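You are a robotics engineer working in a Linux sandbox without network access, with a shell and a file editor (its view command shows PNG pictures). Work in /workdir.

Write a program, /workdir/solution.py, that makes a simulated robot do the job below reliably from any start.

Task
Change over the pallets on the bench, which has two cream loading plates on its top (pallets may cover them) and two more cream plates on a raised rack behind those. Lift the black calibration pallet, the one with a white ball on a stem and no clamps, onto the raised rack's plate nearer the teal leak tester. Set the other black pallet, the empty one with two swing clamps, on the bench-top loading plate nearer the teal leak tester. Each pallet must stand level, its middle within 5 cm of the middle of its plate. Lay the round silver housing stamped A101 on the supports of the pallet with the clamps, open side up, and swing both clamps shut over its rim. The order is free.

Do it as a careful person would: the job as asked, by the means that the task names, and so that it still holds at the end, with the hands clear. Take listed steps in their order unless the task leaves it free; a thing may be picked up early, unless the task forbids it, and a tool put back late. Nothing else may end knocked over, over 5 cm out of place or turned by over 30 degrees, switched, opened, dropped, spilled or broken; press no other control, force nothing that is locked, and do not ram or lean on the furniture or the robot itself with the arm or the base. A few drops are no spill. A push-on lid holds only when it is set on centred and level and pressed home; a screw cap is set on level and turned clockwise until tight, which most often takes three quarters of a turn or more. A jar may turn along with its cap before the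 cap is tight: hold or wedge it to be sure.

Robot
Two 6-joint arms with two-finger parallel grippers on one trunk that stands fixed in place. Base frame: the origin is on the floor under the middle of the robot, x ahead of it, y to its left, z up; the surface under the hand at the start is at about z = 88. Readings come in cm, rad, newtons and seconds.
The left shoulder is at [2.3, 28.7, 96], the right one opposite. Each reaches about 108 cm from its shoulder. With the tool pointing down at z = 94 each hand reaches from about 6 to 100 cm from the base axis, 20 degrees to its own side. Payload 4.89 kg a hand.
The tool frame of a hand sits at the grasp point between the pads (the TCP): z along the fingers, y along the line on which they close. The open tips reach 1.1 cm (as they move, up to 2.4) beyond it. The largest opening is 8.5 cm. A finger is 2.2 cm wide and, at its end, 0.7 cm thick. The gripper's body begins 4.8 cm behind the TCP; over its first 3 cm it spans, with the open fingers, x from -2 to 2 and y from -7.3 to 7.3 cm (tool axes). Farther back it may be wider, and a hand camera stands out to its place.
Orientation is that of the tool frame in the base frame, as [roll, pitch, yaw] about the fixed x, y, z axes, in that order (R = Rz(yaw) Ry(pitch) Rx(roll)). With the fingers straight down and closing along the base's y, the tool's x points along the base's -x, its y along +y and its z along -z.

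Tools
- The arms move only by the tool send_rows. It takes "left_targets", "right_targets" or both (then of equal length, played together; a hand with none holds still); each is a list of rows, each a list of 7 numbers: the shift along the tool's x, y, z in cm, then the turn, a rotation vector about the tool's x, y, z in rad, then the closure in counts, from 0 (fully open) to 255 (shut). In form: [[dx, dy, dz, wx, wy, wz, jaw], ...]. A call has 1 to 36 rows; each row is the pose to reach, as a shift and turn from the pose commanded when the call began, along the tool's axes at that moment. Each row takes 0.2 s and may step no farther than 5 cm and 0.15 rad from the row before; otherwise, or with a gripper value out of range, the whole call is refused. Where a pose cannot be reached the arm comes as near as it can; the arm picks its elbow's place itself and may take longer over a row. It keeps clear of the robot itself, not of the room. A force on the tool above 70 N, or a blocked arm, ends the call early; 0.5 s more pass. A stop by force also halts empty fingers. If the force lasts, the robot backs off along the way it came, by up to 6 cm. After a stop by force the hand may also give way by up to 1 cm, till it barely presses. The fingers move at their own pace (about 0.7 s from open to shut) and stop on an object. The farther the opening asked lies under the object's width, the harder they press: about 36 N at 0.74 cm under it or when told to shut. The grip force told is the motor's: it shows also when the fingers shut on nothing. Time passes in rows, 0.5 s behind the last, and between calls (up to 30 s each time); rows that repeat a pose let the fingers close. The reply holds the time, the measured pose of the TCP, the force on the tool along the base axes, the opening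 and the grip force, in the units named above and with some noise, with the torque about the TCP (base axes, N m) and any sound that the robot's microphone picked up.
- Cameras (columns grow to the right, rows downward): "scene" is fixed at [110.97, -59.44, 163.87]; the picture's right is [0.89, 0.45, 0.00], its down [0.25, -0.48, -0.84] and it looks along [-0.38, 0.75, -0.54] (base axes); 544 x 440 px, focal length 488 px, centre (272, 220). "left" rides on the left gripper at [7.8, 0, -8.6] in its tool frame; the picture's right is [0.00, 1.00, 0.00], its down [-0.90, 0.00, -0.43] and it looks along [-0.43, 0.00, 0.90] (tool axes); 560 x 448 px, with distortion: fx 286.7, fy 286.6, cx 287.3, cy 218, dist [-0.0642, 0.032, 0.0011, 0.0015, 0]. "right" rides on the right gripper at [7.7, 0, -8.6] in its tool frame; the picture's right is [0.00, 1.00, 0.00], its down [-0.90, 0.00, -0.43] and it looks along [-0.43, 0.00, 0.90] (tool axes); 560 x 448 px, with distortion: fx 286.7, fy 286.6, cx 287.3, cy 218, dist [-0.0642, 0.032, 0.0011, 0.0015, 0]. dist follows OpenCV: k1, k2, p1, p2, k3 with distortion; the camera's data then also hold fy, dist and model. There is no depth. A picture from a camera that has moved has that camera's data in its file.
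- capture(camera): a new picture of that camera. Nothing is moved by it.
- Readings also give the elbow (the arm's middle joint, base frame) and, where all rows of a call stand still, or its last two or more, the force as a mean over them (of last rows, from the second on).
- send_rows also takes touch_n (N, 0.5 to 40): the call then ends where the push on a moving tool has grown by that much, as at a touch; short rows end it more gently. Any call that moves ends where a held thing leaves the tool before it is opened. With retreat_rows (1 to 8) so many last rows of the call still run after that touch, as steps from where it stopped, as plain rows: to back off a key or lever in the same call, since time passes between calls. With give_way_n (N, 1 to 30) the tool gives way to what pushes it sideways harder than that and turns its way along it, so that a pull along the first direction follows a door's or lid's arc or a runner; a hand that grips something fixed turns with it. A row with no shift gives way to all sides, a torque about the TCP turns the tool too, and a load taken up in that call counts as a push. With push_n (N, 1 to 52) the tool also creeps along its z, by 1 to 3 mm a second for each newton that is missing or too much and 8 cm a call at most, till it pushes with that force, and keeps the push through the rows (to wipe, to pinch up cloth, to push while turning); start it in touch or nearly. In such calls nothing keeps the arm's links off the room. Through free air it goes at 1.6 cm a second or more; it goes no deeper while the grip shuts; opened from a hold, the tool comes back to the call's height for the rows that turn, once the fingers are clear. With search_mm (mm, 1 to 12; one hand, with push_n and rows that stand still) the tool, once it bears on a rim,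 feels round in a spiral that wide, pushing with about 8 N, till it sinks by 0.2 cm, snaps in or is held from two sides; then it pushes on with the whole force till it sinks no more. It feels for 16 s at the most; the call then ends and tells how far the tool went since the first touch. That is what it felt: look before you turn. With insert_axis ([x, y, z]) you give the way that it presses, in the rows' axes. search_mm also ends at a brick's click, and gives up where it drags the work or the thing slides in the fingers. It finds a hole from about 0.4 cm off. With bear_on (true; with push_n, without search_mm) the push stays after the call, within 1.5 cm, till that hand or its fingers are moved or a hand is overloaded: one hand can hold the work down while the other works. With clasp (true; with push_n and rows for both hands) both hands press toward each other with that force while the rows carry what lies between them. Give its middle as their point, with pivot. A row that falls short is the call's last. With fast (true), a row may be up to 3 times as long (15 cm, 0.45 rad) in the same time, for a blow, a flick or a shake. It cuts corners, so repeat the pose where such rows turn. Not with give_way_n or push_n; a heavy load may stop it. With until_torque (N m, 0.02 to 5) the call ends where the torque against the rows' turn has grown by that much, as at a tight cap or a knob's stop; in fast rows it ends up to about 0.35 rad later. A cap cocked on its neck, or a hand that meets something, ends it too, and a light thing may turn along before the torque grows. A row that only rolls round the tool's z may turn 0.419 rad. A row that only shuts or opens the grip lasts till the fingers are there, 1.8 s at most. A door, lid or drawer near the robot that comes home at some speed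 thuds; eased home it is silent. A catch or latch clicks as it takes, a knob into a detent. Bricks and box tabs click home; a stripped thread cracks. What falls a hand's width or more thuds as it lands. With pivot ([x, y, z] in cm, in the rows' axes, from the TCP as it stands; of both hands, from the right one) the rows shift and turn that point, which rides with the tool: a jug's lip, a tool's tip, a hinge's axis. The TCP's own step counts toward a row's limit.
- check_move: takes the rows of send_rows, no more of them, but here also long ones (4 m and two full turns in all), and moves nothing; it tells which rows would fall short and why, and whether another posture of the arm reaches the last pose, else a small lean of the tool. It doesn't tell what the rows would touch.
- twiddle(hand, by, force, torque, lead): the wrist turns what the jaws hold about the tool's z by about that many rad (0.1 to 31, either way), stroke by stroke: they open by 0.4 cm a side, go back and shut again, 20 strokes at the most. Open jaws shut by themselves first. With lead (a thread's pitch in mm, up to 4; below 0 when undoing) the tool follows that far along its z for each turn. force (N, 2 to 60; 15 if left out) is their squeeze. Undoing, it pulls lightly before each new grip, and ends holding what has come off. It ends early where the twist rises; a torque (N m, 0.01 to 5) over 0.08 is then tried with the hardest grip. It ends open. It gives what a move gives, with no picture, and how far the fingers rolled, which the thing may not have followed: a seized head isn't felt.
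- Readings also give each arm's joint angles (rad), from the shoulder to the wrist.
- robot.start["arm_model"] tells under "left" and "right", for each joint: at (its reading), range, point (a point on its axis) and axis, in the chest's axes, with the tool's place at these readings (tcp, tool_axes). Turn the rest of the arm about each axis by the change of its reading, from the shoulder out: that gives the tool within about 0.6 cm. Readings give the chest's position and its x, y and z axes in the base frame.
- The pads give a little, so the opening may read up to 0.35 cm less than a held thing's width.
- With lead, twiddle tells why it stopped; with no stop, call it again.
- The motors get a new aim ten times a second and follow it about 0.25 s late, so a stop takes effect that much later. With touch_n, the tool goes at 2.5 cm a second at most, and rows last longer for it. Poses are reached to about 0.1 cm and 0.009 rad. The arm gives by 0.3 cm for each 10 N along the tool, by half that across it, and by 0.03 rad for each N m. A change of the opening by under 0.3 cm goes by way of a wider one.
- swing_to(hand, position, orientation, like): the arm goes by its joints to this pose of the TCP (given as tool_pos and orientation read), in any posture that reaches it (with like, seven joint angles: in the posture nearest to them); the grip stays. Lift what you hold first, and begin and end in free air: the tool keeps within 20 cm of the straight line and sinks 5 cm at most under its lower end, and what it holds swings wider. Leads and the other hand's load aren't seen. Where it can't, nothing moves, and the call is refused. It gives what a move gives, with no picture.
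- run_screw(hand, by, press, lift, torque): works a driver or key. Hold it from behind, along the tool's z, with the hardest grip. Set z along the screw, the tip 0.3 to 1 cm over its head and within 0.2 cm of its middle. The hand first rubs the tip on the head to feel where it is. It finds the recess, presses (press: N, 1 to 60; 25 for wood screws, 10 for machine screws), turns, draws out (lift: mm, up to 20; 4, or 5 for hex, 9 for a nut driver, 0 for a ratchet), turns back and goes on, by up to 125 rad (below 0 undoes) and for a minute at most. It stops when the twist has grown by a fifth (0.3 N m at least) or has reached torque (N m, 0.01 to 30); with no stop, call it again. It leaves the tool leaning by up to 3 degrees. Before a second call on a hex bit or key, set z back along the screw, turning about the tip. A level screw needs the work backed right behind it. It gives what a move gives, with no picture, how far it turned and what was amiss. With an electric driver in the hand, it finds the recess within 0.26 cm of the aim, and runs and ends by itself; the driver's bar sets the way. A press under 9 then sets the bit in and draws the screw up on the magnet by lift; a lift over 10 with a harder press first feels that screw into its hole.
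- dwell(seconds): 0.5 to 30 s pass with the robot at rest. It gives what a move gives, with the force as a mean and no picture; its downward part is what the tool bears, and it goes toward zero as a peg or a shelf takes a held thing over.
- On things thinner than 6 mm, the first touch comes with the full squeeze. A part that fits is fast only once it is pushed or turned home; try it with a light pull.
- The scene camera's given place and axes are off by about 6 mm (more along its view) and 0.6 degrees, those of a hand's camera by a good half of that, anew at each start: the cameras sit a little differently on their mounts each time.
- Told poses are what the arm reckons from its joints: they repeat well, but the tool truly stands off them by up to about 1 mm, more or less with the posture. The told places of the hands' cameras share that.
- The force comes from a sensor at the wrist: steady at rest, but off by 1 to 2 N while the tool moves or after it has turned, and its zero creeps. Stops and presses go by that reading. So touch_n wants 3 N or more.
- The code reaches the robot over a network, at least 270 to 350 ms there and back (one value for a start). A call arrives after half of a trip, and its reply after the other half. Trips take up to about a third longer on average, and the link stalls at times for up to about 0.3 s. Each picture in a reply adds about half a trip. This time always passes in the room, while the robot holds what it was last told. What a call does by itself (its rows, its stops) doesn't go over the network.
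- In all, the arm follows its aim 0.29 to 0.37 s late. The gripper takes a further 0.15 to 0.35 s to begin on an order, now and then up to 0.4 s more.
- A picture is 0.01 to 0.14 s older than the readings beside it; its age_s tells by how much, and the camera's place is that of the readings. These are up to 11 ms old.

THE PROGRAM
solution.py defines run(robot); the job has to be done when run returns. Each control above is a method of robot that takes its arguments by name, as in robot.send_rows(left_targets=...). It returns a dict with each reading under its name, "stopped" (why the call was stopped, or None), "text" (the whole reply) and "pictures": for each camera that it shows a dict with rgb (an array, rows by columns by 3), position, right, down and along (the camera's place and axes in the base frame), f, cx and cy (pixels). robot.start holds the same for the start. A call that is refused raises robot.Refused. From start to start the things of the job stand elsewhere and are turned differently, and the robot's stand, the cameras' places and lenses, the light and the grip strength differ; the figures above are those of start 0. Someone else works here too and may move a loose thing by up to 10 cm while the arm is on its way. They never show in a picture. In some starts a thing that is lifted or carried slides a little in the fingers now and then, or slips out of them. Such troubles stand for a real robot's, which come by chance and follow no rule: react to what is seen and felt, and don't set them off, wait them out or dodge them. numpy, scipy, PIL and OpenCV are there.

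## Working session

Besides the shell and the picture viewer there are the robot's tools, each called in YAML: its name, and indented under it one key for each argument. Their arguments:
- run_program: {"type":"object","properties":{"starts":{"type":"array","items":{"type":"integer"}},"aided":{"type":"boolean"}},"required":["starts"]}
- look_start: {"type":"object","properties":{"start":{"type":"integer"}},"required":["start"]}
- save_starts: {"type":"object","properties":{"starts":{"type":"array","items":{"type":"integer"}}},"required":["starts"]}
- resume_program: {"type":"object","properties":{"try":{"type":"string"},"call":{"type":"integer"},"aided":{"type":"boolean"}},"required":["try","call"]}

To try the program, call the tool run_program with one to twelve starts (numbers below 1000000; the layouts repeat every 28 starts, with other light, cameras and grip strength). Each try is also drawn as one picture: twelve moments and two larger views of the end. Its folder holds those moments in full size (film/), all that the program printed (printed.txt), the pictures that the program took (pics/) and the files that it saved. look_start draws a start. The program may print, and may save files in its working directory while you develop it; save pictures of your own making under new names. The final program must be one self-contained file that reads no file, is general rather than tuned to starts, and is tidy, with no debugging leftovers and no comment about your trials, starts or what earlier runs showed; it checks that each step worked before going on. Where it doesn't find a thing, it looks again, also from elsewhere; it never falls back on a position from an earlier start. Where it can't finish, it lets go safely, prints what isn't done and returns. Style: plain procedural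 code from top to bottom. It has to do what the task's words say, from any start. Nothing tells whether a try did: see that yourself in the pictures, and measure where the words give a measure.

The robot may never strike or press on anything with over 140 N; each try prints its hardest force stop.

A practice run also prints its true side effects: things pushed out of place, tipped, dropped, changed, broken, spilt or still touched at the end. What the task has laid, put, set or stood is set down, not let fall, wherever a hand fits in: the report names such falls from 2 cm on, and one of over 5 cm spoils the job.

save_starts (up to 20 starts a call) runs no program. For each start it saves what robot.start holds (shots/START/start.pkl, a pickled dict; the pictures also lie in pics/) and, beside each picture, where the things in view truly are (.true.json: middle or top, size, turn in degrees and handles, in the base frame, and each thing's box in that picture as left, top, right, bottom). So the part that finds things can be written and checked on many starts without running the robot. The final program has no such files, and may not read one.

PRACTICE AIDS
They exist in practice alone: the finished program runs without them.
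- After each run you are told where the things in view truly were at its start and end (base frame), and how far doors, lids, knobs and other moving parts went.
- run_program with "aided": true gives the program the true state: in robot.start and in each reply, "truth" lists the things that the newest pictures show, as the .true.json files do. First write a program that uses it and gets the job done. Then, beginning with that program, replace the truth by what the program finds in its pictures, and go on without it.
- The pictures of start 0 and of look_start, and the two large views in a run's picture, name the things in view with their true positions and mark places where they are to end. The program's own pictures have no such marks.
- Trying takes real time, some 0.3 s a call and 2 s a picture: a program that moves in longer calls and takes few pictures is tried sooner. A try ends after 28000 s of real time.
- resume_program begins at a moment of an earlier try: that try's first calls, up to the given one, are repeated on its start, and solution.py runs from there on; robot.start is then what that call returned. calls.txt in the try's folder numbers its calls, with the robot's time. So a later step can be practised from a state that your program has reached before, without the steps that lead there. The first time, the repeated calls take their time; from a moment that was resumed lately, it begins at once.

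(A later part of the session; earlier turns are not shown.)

View /workdir/tmp/m.png

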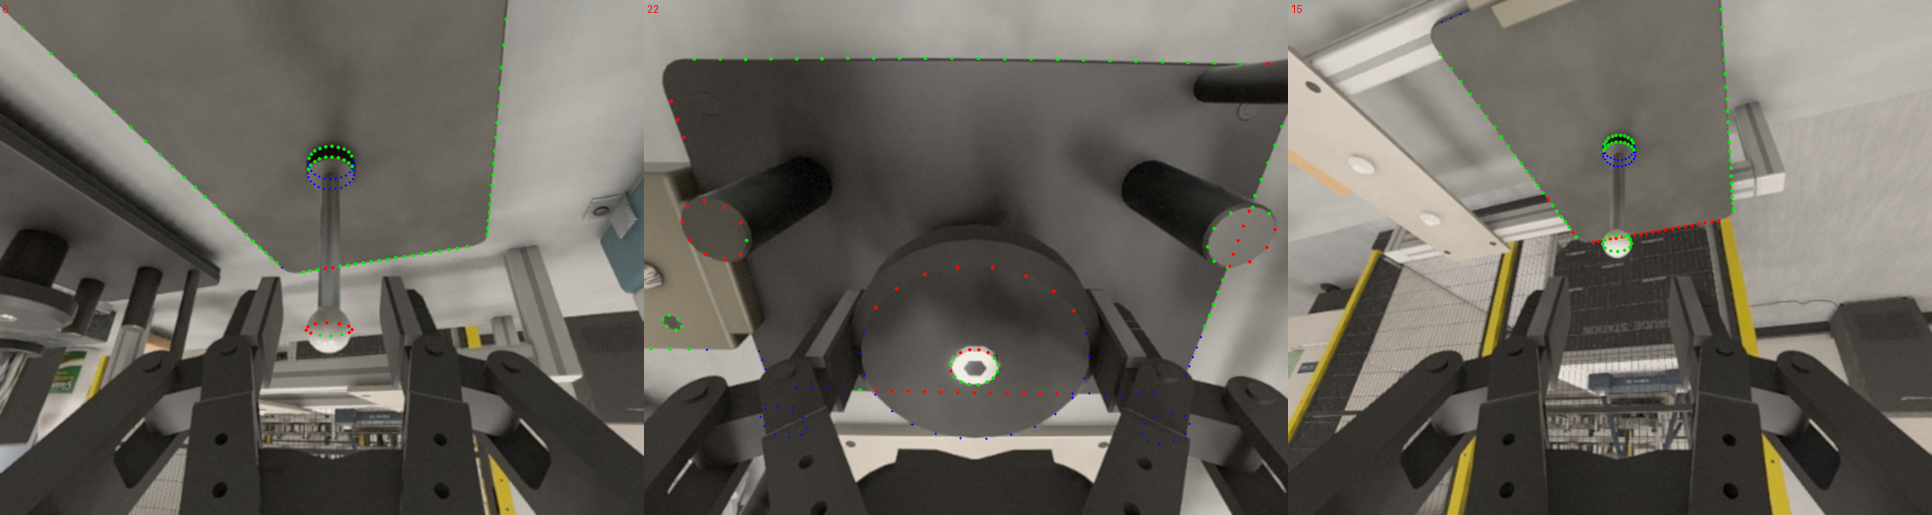

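View /workdir/tmp/m2.png

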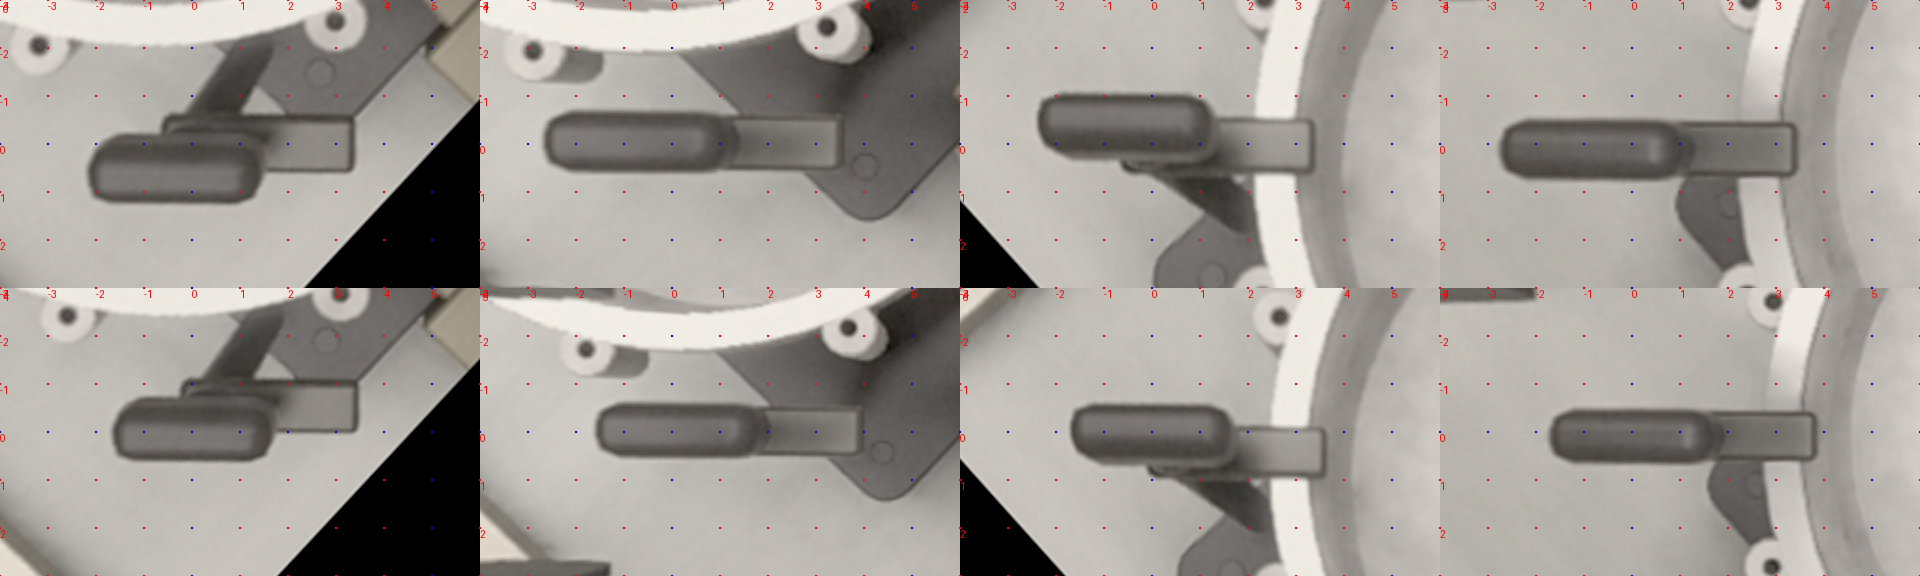

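```bash
cd /workdir; ls; ls dev runs; cat dev/p1.py
```

```text
dev
pics
runs
shots
solution.py
start0
tmp
dev:
base.py
dims.py
e1.py
e2.py
e3.py
e4.py
harness.py
kin.py
mont.py
p1.py
p2.py
show.py
t1.py
t2.py
vis.py

runs:
002_start0
003_start0
004_start0
005_start0
006_start0
"""Pallet changeover: calibration pallet to the rack, clamp pallet to the loading plate,
housing onto the clamp pallet, both clamps shut.

The hand on the leak tester's side does the work. Things are found by fitting models of their
edges to that hand's pictures. Lengths are in cm, angles in degrees, poses are 4x4 matrices.
"""
from types import SimpleNamespace

import cv2
import numpy as np
from scipy.optimize import least_squares
from scipy.spatial.transform import Rotation

BENCH_Z = 88.0
PLATE_Z = BENCH_Z + 1.2
RACK_Z = BENCH_Z + 13.0


# ---------------------------------------------------------------- geometry

def frame(x=0.0, y=0.0, z=0.0, yaw=0.0, pitch=0.0, roll=0.0):
    pose = np.eye(4)
    pose[:3, :3] = Rotation.from_euler("ZYX", [yaw, pitch, roll], degrees=True).as_matrix()
    pose[:3, 3] = x, y, z
    return pose


def numbers(pose):
    """The arguments of frame() that give this pose."""
    return np.r_[pose[:3, 3], Rotation.from_matrix(pose[:3, :3]).as_euler("ZYX", degrees=True)]


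def between(a, b):
    """Pose b in the axes of pose a."""
    return np.linalg.inv(a) @ b


def gap(a, b):
    """The distance and the angle between two poses."""
    d = between(a, b)
    return np.linalg.norm(d[:3, 3]), np.degrees(Rotation.from_matrix(d[:3, :3]).magnitude())


def near(a, b, distance, angle):
    return bool(np.all(np.less(gap(a, b), (distance, angle))))


def tilt(pose):
    return np.degrees(np.arccos(np.clip(pose[2, 2], -1, 1)))


def placed(pose, points):
    return np.asarray(points, float) @ pose[:3, :3].T + pose[:3, 3]


def unit(vectors):
    return vectors / (np.linalg.norm(vectors, axis=-1, keepdims=True) + 1e-12)


def wrapped(angle, period=360.0):
    return (angle + period / 2) % period - period / 2


# ---------------------------------------------------------------- edge models of the things
# A thing's origin is the middle of its underside (of a plate: of its top). A pallet's x points
# away from its tan block. One row is one edge point: anchor (3), outward direction (3), distance
# from the anchor, shade of the inner side, from where it shows, whether it tells the thing apart.

DARK, BRIGHT = 1, -1
ALWAYS, FAR_SIDE, NEAR_SIDE, BALL = 0, 1, -1, 2
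RADIUS, SHADE, SHOWS, MARK = 6, 7, 8, 9


def ring(x, y, z, radius, count, shade, shows=ALWAYS, mark=False):
    angles = (np.arange(count) + 0.5) * 2 * np.pi / count
    return [[x, y, z, np.cos(a), np.sin(a), 0, radius, shade, shows, mark] for a in angles]


def sides(xs, half_width, z, shade, shows):
    return [[x, 0, z, 0, s, 0, half_width, shade, shows, False] for x in xs for s in (-1, 1)]


def end(x, ys, z, shade, shows):
    return [[x, y, z, np.sign(x), 0, 0, 0, shade, shows, False] for y in ys]


def rings(places, *args, **options):
    return [row for x, y in places for row in ring(x, y, *args, **options)]


def corners(x, y):
    return [(x, y), (x, -y), (-x, y), (-x, -y)]


LUGS = [(10.25 * np.cos(a), 10.25 * np.sin(a)) for a in np.radians(np.arange(0, 360, 36))]
RIM_Z = 3.4
DECK = (sides(np.linspace(-11, 11, 23), 8.8, 1.6, DARK, FAR_SIDE)
        + end(12.5, np.linspace(-7.3, 7.3, 21), 1.6, DARK, FAR_SIDE)
        + end(-12.5, [-7.3, -6.6, -5.9, 5.9, 6.6, 7.3], 1.6, DARK, FAR_SIDE)
        + sides(np.linspace(-17.2, -14.2, 4), 4.65, 2.9, DARK, FAR_SIDE)
        + end(-17.8, np.linspace(-4, 4, 9), 2.9, DARK, FAR_SIDE)
        + rings([(-15.2, 2.8), (-15.2, -2.8)], 3.05, 0.45, 6, DARK))
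HUB = ring(0, 0, 8.35, 0.72, 16, BRIGHT, mark=True) + ring(0, 0, 8.3, 3.45, 24, BRIGHT, NEAR_SIDE)

BALL_PALLET = SimpleNamespace(name="calibration pallet", period=360, edges=np.array(
    DECK + ring(0, 0, 11.2, 0.98, 12, BRIGHT, BALL, mark=True)
    + ring(0, 0, 1.6, 1.3, 24, DARK, NEAR_SIDE, mark=True)
    + ring(0, 0, 2.4, 1.3, 24, BRIGHT, NEAR_SIDE)))
CLAMP_PALLET = SimpleNamespace(name="clamp pallet", period=360, edges=np.array(
    DECK + HUB + rings(corners(7.4, 4.0), 7.45, 0.9, 10, BRIGHT, mark=True)))
LOADED_PALLET = SimpleNamespace(name="clamp pallet", period=360, edges=np.array(DECK + HUB))
PLATE = SimpleNamespace(name="cream plate", period=180, edges=np.array(
    sides(np.linspace(-13.5, 13.5, 20), 4.97, 0, BRIGHT, ALWAYS)
    + end(13.98, np.linspace(-4.5, 4.5, 9), 0, BRIGHT, ALWAYS)
    + end(-13.98, np.linspace(-4.5, 4.5, 9), 0, BRIGHT, ALWAYS)
    + rings(corners(11.5, 3.8), 0, 0.45, 8, DARK, mark=True)))
HOUSING = SimpleNamespace(name="housing", period=36, edges=np.array(
    ring(0, 0, RIM_Z, 9.96, 40, BRIGHT) + ring(0, 0, RIM_Z, 9.11, 50, DARK, mark=True)
    + ring(0, 0, 1.0, 4.06, 24, DARK) + ring(0, 0, 1.0, 4.71, 24, BRIGHT, mark=True)
    + rings(LUGS, RIM_Z, 0.2, 4, DARK)))


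# ---------------------------------------------------------------- pictures

def make_view(picture, mount, tool=None, opening=0.0):
    """A picture with its camera's pose; mount corrects the pose that came with it."""
    camera = np.eye(4)
    camera[:3] = np.array([picture[k] for k in ("right", "down", "along", "position")]).T
    rgb = np.asarray(picture["rgb"], np.float32)
    return SimpleNamespace(
        rgb=rgb, grey=cv2.GaussianBlur(rgb.mean(axis=2), (0, 0), 0.8), camera=camera @ mount,
        focal=np.array([picture["f"], picture.get("fy", picture["f"])]),
        centre=np.array([picture["cx"], picture["cy"]]) - 0.5,
        lens=picture.get("dist", np.zeros(5)), tool=tool, opening=opening)


def project(view, points):
    local = (points - view.camera[:3, 3]) @ view.camera[:3, :3]
    x, y = np.moveaxis(np.clip(local[..., :2] / np.maximum(local[..., 2:], 1e-3), -3, 3), -1, 0)
    k1, k2, p1, p2, k3 = view.lens
    r2 = np.minimum(x * x + y * y, 2.5)
    gain = 1 + r2 * (k1 + r2 * (k2 + r2 * k3))
    bent = np.stack([x * gain + 2 * p1 * x * y + p2 * (r2 + 2 * x * x),
                     y * gain + 2 * p2 * x * y + p1 * (r2 + 2 * y * y)], axis=-1)
    return view.centre + view.focal * bent


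def sample(image, pixels):
    """The image's values at a 2-D array of pixel places."""
    return cv2.remap(image, pixels.astype(np.float32), None, cv2.INTER_CUBIC,
                     borderMode=cv2.BORDER_REPLICATE)


def in_sight(view, points):
    """Which points lie within the picture and are not behind the camera's own gripper."""
    pixels = project(view, points)
    seen = np.all((pixels > 3) & (pixels < np.array(view.grey.shape[::-1]) - 4), axis=-1)
    if view.tool is None:
        return seen
    eye = between(view.tool, view.camera)[:3, 3]
    rays = placed(np.linalg.inv(view.tool), points) - eye + 1e-9
    jaw = view.opening / 2
    tip = 2.6 - 1.2 * (view.opening / 8.5) ** 2
    boxes = [((-1.3, jaw - 0.15, -2), (1.3, jaw + 1.7, tip)),
             ((-1.7, jaw, -7), (1.7, jaw + 3.2, tip - 3.6)),
             ((-2.0, 0, -12), (2.0, 7.3, -4.3))]
    for box in boxes:
        for side in (-1, 1):
            a, b = [(np.multiply(corner, (1, side, 1)) - eye) / rays for corner in box]
            enter, leave = np.minimum(a, b).max(axis=-1), np.maximum(a, b).min(axis=-1)
            seen &= ~((enter < leave) & (enter < 1) & (leave > 0))
    return seen


def match_edges(view, edges, pose, reach):
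    """Looks across each edge that should show, up to reach pixels, for a step in brightness."""
    anchors, outward = edges[:, :3], edges[:, 3:6]
    to_eye = unit(between(pose, view.camera)[:3, 3] - anchors - edges[:, [RADIUS]] * outward)
    axis = np.where(edges[:, [SHOWS]] == BALL, to_eye, [0, 0, 1])
    tangent = unit(np.cross(axis, outward))
    outward = np.cross(tangent, axis)
    points = anchors + edges[:, [RADIUS]] * outward
    facing = np.sum(outward * to_eye, axis=1)
    shown = (in_sight(view, placed(pose, points))
             & ~((edges[:, SHOWS] == FAR_SIDE) & (facing > 0.02))
             & ~((edges[:, SHOWS] == NEAR_SIDE) & (facing < 0.1)))
    pixels = project(view, placed(pose, points))
    along = unit(project(view, placed(pose, points + 0.01 * tangent)) - pixels)
    across = along[:, ::-1] * (-1, 1)

    offsets = np.arange(-reach - 1, reach + 1.25, 0.5)
    profile = sample(view.grey, pixels[:, None] + offsets[:, None] * across[:, None])
    slope = (profile[:, 2:] - profile[:, :-2]) * edges[:, [SHADE]]
    before, here, after = slope[:, :-2], slope[:, 1:-1], slope[:, 2:]
    contrast = here / (profile[:, 2:-2] + 60)
    peak = (here >= before) & (here > after) & (contrast > 0.015)
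    merit = np.sqrt(contrast * peak) * np.exp(-0.5 * (offsets[2:-2] / reach) ** 2)
    best = np.arange(len(edges)), merit.argmax(axis=1)
    bend = np.maximum(2 * here[best] - before[best] - after[best], 1e-6)
    offset = offsets[2:-2][best[1]] + 0.25 * (after[best] - before[best]) / bend
    found = shown & peak[best]
    return SimpleNamespace(
        shown=shown, agrees=found & (np.abs(offset) < 1.2), points=points[found],
        across=across[found], pixels=(pixels + offset[:, None] * across)[found])


def misses(view, match, pose):
    """By how many pixels the matched edge points miss the edges seen, at this pose."""
    return np.sum((project(view, placed(pose, match.points)) - match.pixels) * match.across, axis=1)


FREE = np.array([1, 1, 1, 5, 5, 5.0])
LEVEL = FREE * [1, 1, 1, 1, 0, 0]
FLAT = FREE * [1, 1, 0, 1, 0, 0]


def fit(view, thing, pose, slack, reaches=(8, 4, 2, 2)):
    """Draws the pose onto the edges seen; slack is how readily each of its six numbers gives."""
    for reach in reaches:
        match = match_edges(view, thing.edges, pose, reach)
        change = least_squares(
            lambda c: np.r_[misses(view, match, pose @ frame(*(c * slack))), c * reach / 6],
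            np.zeros(6), loss="cauchy", f_scale=reach / 4, max_nfev=15).x
        pose = pose @ frame(*(change * slack))
    return pose


def support(view, thing, pose):
    """The share of the thing's edges, and of its telling ones, that the picture bears out."""
    match = match_edges(view, thing.edges, pose, 4)
    marks = match.shown & (thing.edges[:, MARK] > 0)
    overall = match.agrees.sum() / max(match.shown.sum(), 40)
    telling = match.agrees[marks].sum() / max(marks.sum(), 8)
    return min(overall, telling + 0.1)


def lugs_matched(view, pose):
    """The housing's pose, turned about its axis so that the lugs lie on their dark holes."""
    turns = [pose @ frame(yaw=a) for a in np.arange(-18, 18, 0.5)]
    holes = np.array([placed(turned, [(x, y, RIM_Z) for x, y in LUGS]) for turned in turns])
    around = np.mean([sample(view.grey, project(view, holes + (x, y, 0)))
                      for x, y in corners(0.3, 0.3)], axis=0)
    depth = (around - sample(view.grey, project(view, holes))) * in_sight(view, holes)
    return turns[int(depth.sum(axis=1).argmax())]


def best_fit(view, thing, guesses, slack, reaches=(8, 4, 2, 2)):
    """The best fit that starts from one of the guesses, or None if the picture bears none out."""
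    best, needed = None, 0.55
    for guess in guesses:
        pose = fit(view, thing, guess, slack, reaches)
        if thing is HOUSING:
            pose = fit(view, thing, lugs_matched(view, pose), slack, (2,))
        share = support(view, thing, pose)
        if share > needed:
            best, needed = pose, share
        if share > 0.9:
            break
    return best


def scan(view, thing, height):
    """The poses of all such things in the picture that stand at about this height."""
    cell, size, margin = 0.5, 240, 40
    steps = (np.arange(size) - size / 2) * cell
    middle = view.camera[:3, 3] + view.camera[:3, 2] * (view.camera[2, 3] - height)
    xs, ys = np.meshgrid(middle[0] + steps, middle[1] + steps, indexing="ij")
    slopes = {}
    for level in np.unique(thing.edges[:, 2]):
        grid = np.dstack([xs, ys, np.full_like(xs, height + level)])
        flat = cv2.GaussianBlur(np.log(sample(view.grey, project(view, grid)) + 40), (0, 0), 0.7)
        slope = np.array(np.gradient(flat))
        slope *= in_sight(view, grid) / (np.hypot(*slope) + 0.03)
        slopes[level] = np.pad(slope, ((0, 0), (margin, margin), (margin, margin)))

    yaws = np.arange(-thing.period / 2, thing.period / 2, 4.5)
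    scores = np.zeros((len(yaws), size, size), np.float32)
    points = thing.edges[:, :3] + thing.edges[:, [RADIUS]] * thing.edges[:, 3:6]
    for score, yaw in zip(scores, yaws):
        cells = np.rint(placed(frame(yaw=yaw), points)[:, :2] / cell).astype(int) + margin
        rising = placed(frame(yaw=yaw), thing.edges[:, 3:6] * thing.edges[:, [SHADE]])
        for (i, j), (a, b, _), level in zip(cells, rising.tolist(), thing.edges[:, 2]):
            window = slopes[level][:, i:i + size, j:j + size]
            score += a * window[0] + b * window[1]

    poses = []
    for _ in range(6):
        k, i, j = np.unravel_index(scores.argmax(), scores.shape)
        alike = np.abs(wrapped(yaws - yaws[k], thing.period)) < 25
        scores[alike, max(i - 5, 0):i + 6, max(j - 5, 0):j + 6] = -np.inf
        guess = fit(view, thing, frame(xs[i, j], ys[i, j], height, yaws[k]), FLAT, (8,))
        pose = best_fit(view, thing, [guess], LEVEL if thing is PLATE else FREE)
        if pose is not None and all(gap(pose, other)[0] > 8 for other in poses):
            poses.append(pose)
    return poses


def teal_places(view):
    """The places on the bench at which this picture shows teal."""
    xs, ys = np.meshgrid(np.arange(30.0, 110), np.arange(-100.0, 100), indexing="ij")
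    grid = np.dstack([xs, ys, np.full_like(xs, BENCH_Z + 5)])
    seen = in_sight(view, grid)
    if not seen.any():
        return grid[seen]
    colours = sample(cv2.blur(view.rgb, (3, 3)), project(view, grid)).clip(1, 255)
    cast = np.median((colours / colours.mean(axis=2, keepdims=True))[seen], axis=0)
    hue, saturation, value = cv2.split(cv2.cvtColor(colours / cast, cv2.COLOR_RGB2HSV))
    teal = seen & (hue > 175) & (hue < 208) & (saturation > 0.25) & (value > 45)
    return grid[cv2.morphologyEx(teal.astype(np.uint8), cv2.MORPH_OPEN, np.ones((3, 3))) > 0]
```

```bash
cd /workdir; cat dev/p2.py; echo ------; cat dev/e4.py; echo ------; cat dev/harness.py; echo -----; cat dev/show.py; echo ----; cat dev/mont.py; echo ----; cat dev/t1.py
```

```text
# ---------------------------------------------------------------- moving

DOWN = frame(pitch=180)
WIDE = 8.5
TRAVEL_Z = BENCH_Z + 21


class Trouble(Exception):
    """A step cannot be finished."""


def hand_at(x, y, z, yaw=0.0, lean=0.0, side=0.0):
    """A tool pose with the fingers down, leaning ahead and to the left by these angles."""
    return frame(x, y, z, yaw, -lean, side) @ DOWN


def raised(pose, by):
    return frame(z=by) @ pose


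def backed(tool, by):
    return tool @ frame(z=-by)


def read(arm, name):
    return arm.reading[f"{arm.hand}_{name}"]


def tool_pose(arm):
    return frame(*read(arm, "tool_pos"), *np.degrees(read(arm, "orientation"))[::-1])


def heading(arm, pose):
    """The direction from the arm's base to a pose."""
    x, y = pose[:2, 3] - arm.robot.start["arm_model"][arm.hand]["point"][0][:2]
    return np.degrees(np.arctan2(y, x))


def rows_for(arm, poses):
    steps = [between(tool_pose(arm), pose) for pose in poses]
    closure = 255 * (1 - arm.opening / WIDE)
    rows = [np.r_[s[:3, 3], Rotation.from_matrix(s[:3, :3]).as_rotvec(), closure] for s in steps]
    return {f"{arm.hand}_targets": np.array(rows).tolist()}


def send(arm, poses, **options):
    """Takes the tool through these poses; tells whether it went without being stopped."""
    for first in range(0, len(poses), 36):
        arm.reading = arm.robot.send_rows(**rows_for(arm, poses[first:first + 36]), **options)
        if arm.reading["stopped"]:
            return False
    return True


def move(arm, target, pace=4.0, **options):
    """A straight, eased move of at most pace cm a row; the wrist never turns round the back."""
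    start = tool_pose(arm)
    a, b = numbers(start @ DOWN), numbers(target @ DOWN)
    length = max(np.linalg.norm(b[:3] - a[:3]), np.abs(b[3:] - a[3:]).sum() / 1.6)
    shares = (1 - np.cos(np.linspace(0, np.pi, int(length * np.pi / 2 / pace) + 3)[1:])) / 2
    return send(arm, [frame(*(a + (b - a) * s)) @ DOWN for s in shares] + [target], **options)


def set_jaws(arm, opening):
    arm.opening = opening
    send(arm, [tool_pose(arm)] * 3)


def travel(arm, target):
    """Takes the empty hand to the target, over the top of the things on the bench."""
    start = tool_pose(arm)
    stops = [raised(p, TRAVEL_Z - p[2, 3]) for p in (start, target) if p[2, 3] < TRAVEL_Z - 1]
    for stop in (stops if gap(start, target)[0] > 3 else []) + [target]:
        if not move(arm, stop):
            raise Trouble(f"the arm was stopped on its way ({arm.reading['stopped']})")


# ---------------------------------------------------------------- looking

def look(arm):
    picture = arm.robot.capture(camera=arm.hand)["pictures"][arm.hand]
    return make_view(picture, arm.mount, tool_pose(arm), read(arm, "grip_width"))


def look_at(arm, pose, distance, yaw=0.0, lean=0.0, roll=0.0):
    arm.opening = WIDE
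    travel(arm, backed(hand_at(*pose[:3, 3], yaw, lean), distance) @ frame(yaw=roll))
    return look(arm)


def follow(arm, thing, pose):
    """Measures again a thing that should be about at this pose; None if it is not there."""
    return best_fit(look(arm), thing, [pose], FREE, (12, 6, 3, 2, 2))


def calibrate(arm, plate):
    """Finds how the camera sits on the hand from several views of a plate; gives the plate's pose."""
    sights = []
    for distance, lean, roll in ((24, 30, -80), (24, 30, 0), (24, 30, 80), (14, 30, 0)):
        view = look_at(arm, plate @ frame(x=-4), distance, -15, lean, roll)
        pose = best_fit(view, PLATE, [plate], FREE, (16, 8, 4, 2, 2))
        if pose is not None:
            sights.append((view, match_edges(view, PLATE.edges, pose, 2)))
    if len(sights) < 3:
        raise Trouble("the rack's plate cannot be seen well enough")

    def errors(c):
        pose, shift = plate @ frame(c[6], c[7], 0, c[8]), np.linalg.inv(frame(*c[:6]))
        return np.concatenate([misses(view, match, view.camera @ shift @ between(view.camera, pose))
                               for view, match in sights] + [c[:6]])

    c = least_squares(errors, np.zeros(9), loss="soft_l1", f_scale=0.5).x
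    arm.mount = arm.mount @ frame(*c[:6])
    return plate @ frame(c[6], c[7], 0, c[8])
------
def lower(arm,thing,pose,goal,touch):
    for i in range(3):
        g=between(pose,tool_pose(arm)); move(arm,raised(goal,1.5)@g,1); pose=follow(arm,thing,raised(goal,1.5))
        if near(pose,raised(goal,1.5),.1,.5): break
    move(arm,raised(tool_pose(arm),-2),.3,touch_n=touch); follow(arm,thing,goal)
def run(robot):
    r=SimpleNamespace(robot=robot,hand='right',reading=robot.start,opening=WIDE,mount=np.eye(4))
    move(r,hand_at(25,-65,130))
    arm=SimpleNamespace(robot=robot,hand='left',reading=r.reading,opening=WIDE,mount=np.eye(4))
    v=look_at(arm,frame(95,15,RACK_Z),25,0,25)
    plate=max(scan(v,PLATE,RACK_Z),key=lambda p:p[1,3]); plate[2,3]=RACK_Z
    plate=calibrate(arm,plate); print('mount',numbers(arm.mount),'plate',numbers(plate))
    for thing,pose,grip,op,goal,up in [(BALL_PALLET,frame(70.5,27.5,89.2),backed(hand_at(0,0,8.4,-20,35),.4),4,plate,14.5),
          (CLAMP_PALLET,frame(70.5,2.5,89.2),hand_at(0,0,6.7,-90),8.5,frame(70.5,27.5,89.2),3),
          (HOUSING,frame(37.5,2,88,36),hand_at(0,9.4,3.0,0,0,-9),4,frame(70.5,27.5,96.7,60),17)]:
        arm.opening=op
        travel(arm,backed(pose@grip,12)); pose=follow(arm,thing,pose)
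        for b in (4,0):
            move(arm,backed(pose@grip,b),touch_n=6); pose=follow(arm,thing,pose)
        print('grip error',numbers(between(pose@grip,tool_pose(arm))))
        set_jaws(arm,0); pose=follow(arm,thing,pose); p0=pose
        for w,pace in ((raised(p0,3),.6),(raised(p0,up),2),(raised(goal,p0[2,3]+up-goal[2,3]),2)):
            g=between(pose,tool_pose(arm)); move(arm,w@g,pace)
            v=look(arm); pose=best_fit(v,thing,[v.tool@frame(z=z,pitch=a)@np.linalg.inv(g) for z in (0,.8) for a in (0,-5,5,-10,10)],FREE,(16,8,4,2,2))
            print('in hand',numbers(between(pose,tool_pose(arm))@DOWN))
        lower(arm,thing,pose,goal,6 if thing is HOUSING else 18)
        set_jaws(arm,op); follow(arm,thing,goal)
        move(arm,backed(tool_pose(arm),13)); follow(arm,thing,goal)
    look_at(arm,goal,18)
    for s in (1,-1):
        T=hand_at(70.5+8.9*s,27.5+8*s,103.4,-43 if s>0 else -43)
        arm.opening=4
        travel(arm,raised(T,5)); look(arm); move(arm,T,touch_n=6); look(arm); set_jaws(arm,0)
        T=tool_pose(arm)
        send(arm,[T@frame(yaw=a) for a in np.linspace(0,100,26)],until_torque=.5); look(arm); print({k:t.get('now') for k,t in TRUE.items() if 'clamp' in k})
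        set_jaws(arm,4); move(arm,raised(tool_pose(arm),6)); look(arm)
    look_at(arm,goal,18)
------


# ======== development harness
import pickle
np.set_printoptions(precision=2,suppress=True,linewidth=200)
LOG=[]; TRUE={}; VERBOSE=True
_send,_look,_best=send,look,best_fit
def status(arm): return f"t{arm.reading['clock']} {numbers(tool_pose(arm)@DOWN)} F{read(arm,'ft_force')} T{read(arm,'torque')} w{read(arm,'grip_width')} g{read(arm,'grip_force')} {(arm.reading['stopped'] or '')[:75]}"
def send(arm,poses,**o):
    r=_send(arm,poses,**o)
    extra=[l for l in arm.reading['text'].split('\n') if not l.startswith(('left','right','clock','chest','stopped'))]
    if VERBOSE or not r or extra: print('  ',status(arm),*extra)
    return r
def look(arm):
    r=arm.robot.capture(camera=arm.hand); picture=r['pictures'][arm.hand]
    TRUE.clear(); TRUE.update({t['name']:t for t in r.get('truth') or []})
    LOG.append(dict(picture,mount=arm.mount,tool=tool_pose(arm),opening=read(arm,'grip_width'),truth=r.get('truth'),fits=[],name=arm.reading['clock']))
    return make_view(picture,arm.mount,tool_pose(arm),read(arm,'grip_width'))
KEY={'calibration pallet':('calibration pallet',[-2.63,0,6.1]),'clamp pallet':('fixture pallet',[-2.63,0,5.47]),'housing':('cast housing',[0,0,1.7])}
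INSCAN=[0]
def report(tag,view,thing,p):
    if p is None: print(f'   pic{len(LOG)-1} {tag} {thing.name} NONE'); return
    if LOG: LOG[-1]['fits'].append((thing.edges,p))
    e=''
    if thing.name in KEY and KEY[thing.name][0] in TRUE:
        t=TRUE[KEY[thing.name][0]]; e=f"err {placed(p,KEY[thing.name][1])-t['centre']} true {t['centre']} {t['yaw']} {t['tilt']}"
    print(f'   pic{len(LOG)-1} {tag} {thing.name[:5]} {numbers(p)} s{support(view,thing,p):.2f}',e)
def best_fit(view,thing,*a,**k):
    p=_best(view,thing,*a,**k)
    if not INSCAN[0] and VERBOSE: report('fit',view,thing,p)
    return p
_scan=scan
def scan(view,thing,h):
    INSCAN[0]=1; r=_scan(view,thing,h); INSCAN[0]=0
    for p in r or [None]: report('scan',view,thing,p)
    return r
_run=run
def run(robot):
    try: _run(robot)
    finally: pickle.dump(LOG,open('pics.pkl','wb'))
-----
import sys,pickle; sys.path.insert(0,'dev')
from p1 import *
from t2 import draw
from mont import mont
import glob
def loadrun(r):
    d=r if '/' in str(r) else glob.glob(f'runs/{int(r):03d}_*')[0]
    return pickle.load(open(d+'/pics.pkl','rb'))
def V(p): return make_view(p,p['mount'],p['tool'],p['opening'])
def fixed(p):
    c=V(p).camera; return dict(p,right=c[:3,0],down=c[:3,1],along=c[:3,2],position=c[:3,3],cx=p['cx']-.5,cy=p['cy']-.5)
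if __name__=='__main__':
    P=loadrun(sys.argv[1]); idx=list(map(int,sys.argv[4:])); ims=[]
    for i in idx:
        v=V(P[i]); im=cv2.resize(P[i]['rgb'],None,fx=2,fy=2)
        for e,p in P[i]['fits']: draw(v,SimpleNamespace(edges=e),p,im)
        ims.append(im)
    mont(ims,'tmp/m.png',int(sys.argv[2]),float(sys.argv[3])/2,labels=idx)
----
import sys,pickle,numpy as np
from PIL import Image,ImageDraw
def mont(ims,out,cols=4,scale=1,gamma=.7,labels=None):
    w=int(max(i.shape[1] for i in ims)*scale);h=int(max(i.shape[0] for i in ims)*scale)
    rows=(len(ims)+cols-1)//cols
    M=Image.new('RGB',(w*min(cols,len(ims)),h*rows))
    for k,a in enumerate(ims):
        im=Image.fromarray(a).convert('RGB').resize((int(a.shape[1]*scale),int(a.shape[0]*scale)),Image.BICUBIC).point(lambda v:255*(v/255)**gamma)
        ImageDraw.Draw(im).text((3,3),str(labels[k] if labels else k),fill=(255,0,0))
        M.paste(im,(w*(k%cols),h*(k//cols)))
    M.save(out)
if __name__=='__main__':
    P=pickle.load(open(sys.argv[1]+'/pics.pkl','rb'))
    cols=int(sys.argv[2]); sc=float(sys.argv[3]); idx=list(map(int,sys.argv[4:])) or list(range(len(P)))
    mont([P[i]['rgb'] for i in idx],'tmp/m.png',cols,sc,labels=[f"{i} {P[i].get('name')}" for i in idx])
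----
import sys,pickle,json,time; sys.path.insert(0,'dev')
from p1 import *
np.set_printoptions(precision=1,suppress=True,linewidth=170)
def tool(s,h):
    T=np.eye(4); T[:3,:3]=Rotation.from_euler('xyz',s[h+'_orientation']).as_matrix(); T[:3,3]=s[h+'_tool_pos']; return T
for n in range(20):
    s=pickle.load(open(f'shots/{n}/start.pkl','rb'))
    V={c:make_view(p,np.eye(4),None if c=='scene' else tool(s,c),8.5) for c,p in s['pictures'].items()}
    T={t['name']:t for c in V for t in json.load(open(f'shots/{n}/pics/000_{c}.true.json'))['things']}
    o=np.array(T['left loading station']['top'])
    print(n,'mount',numbers(between(V['left'].tool,V['left'].camera)),V['left'].focal[0],'teal',[(len(p),(np.median(p,0)-o)[:2].round().tolist() if len(p) else 0) for p in map(teal_places,V.values())])
    t=time.time()
    for th,z,c,tr in [(BALL_PALLET,PLATE_Z,'left',o),(CLAMP_PALLET,PLATE_Z,'left',o-[0,25,0]),(HOUSING,BENCH_Z,'left',np.array(T['cast housing']['centre'])-[0,0,1.7]),(HOUSING,BENCH_Z,'right',np.array(T['cast housing']['centre'])-[0,0,1.7])]:
        print('   ',th.name[:5],*[f"{numbers(p)[:3]-tr} {support(V[c],th,p):.2f}" for p in scan(V[c],th,z)],end='')
    print('  %.1fs'%(time.time()-t))
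```

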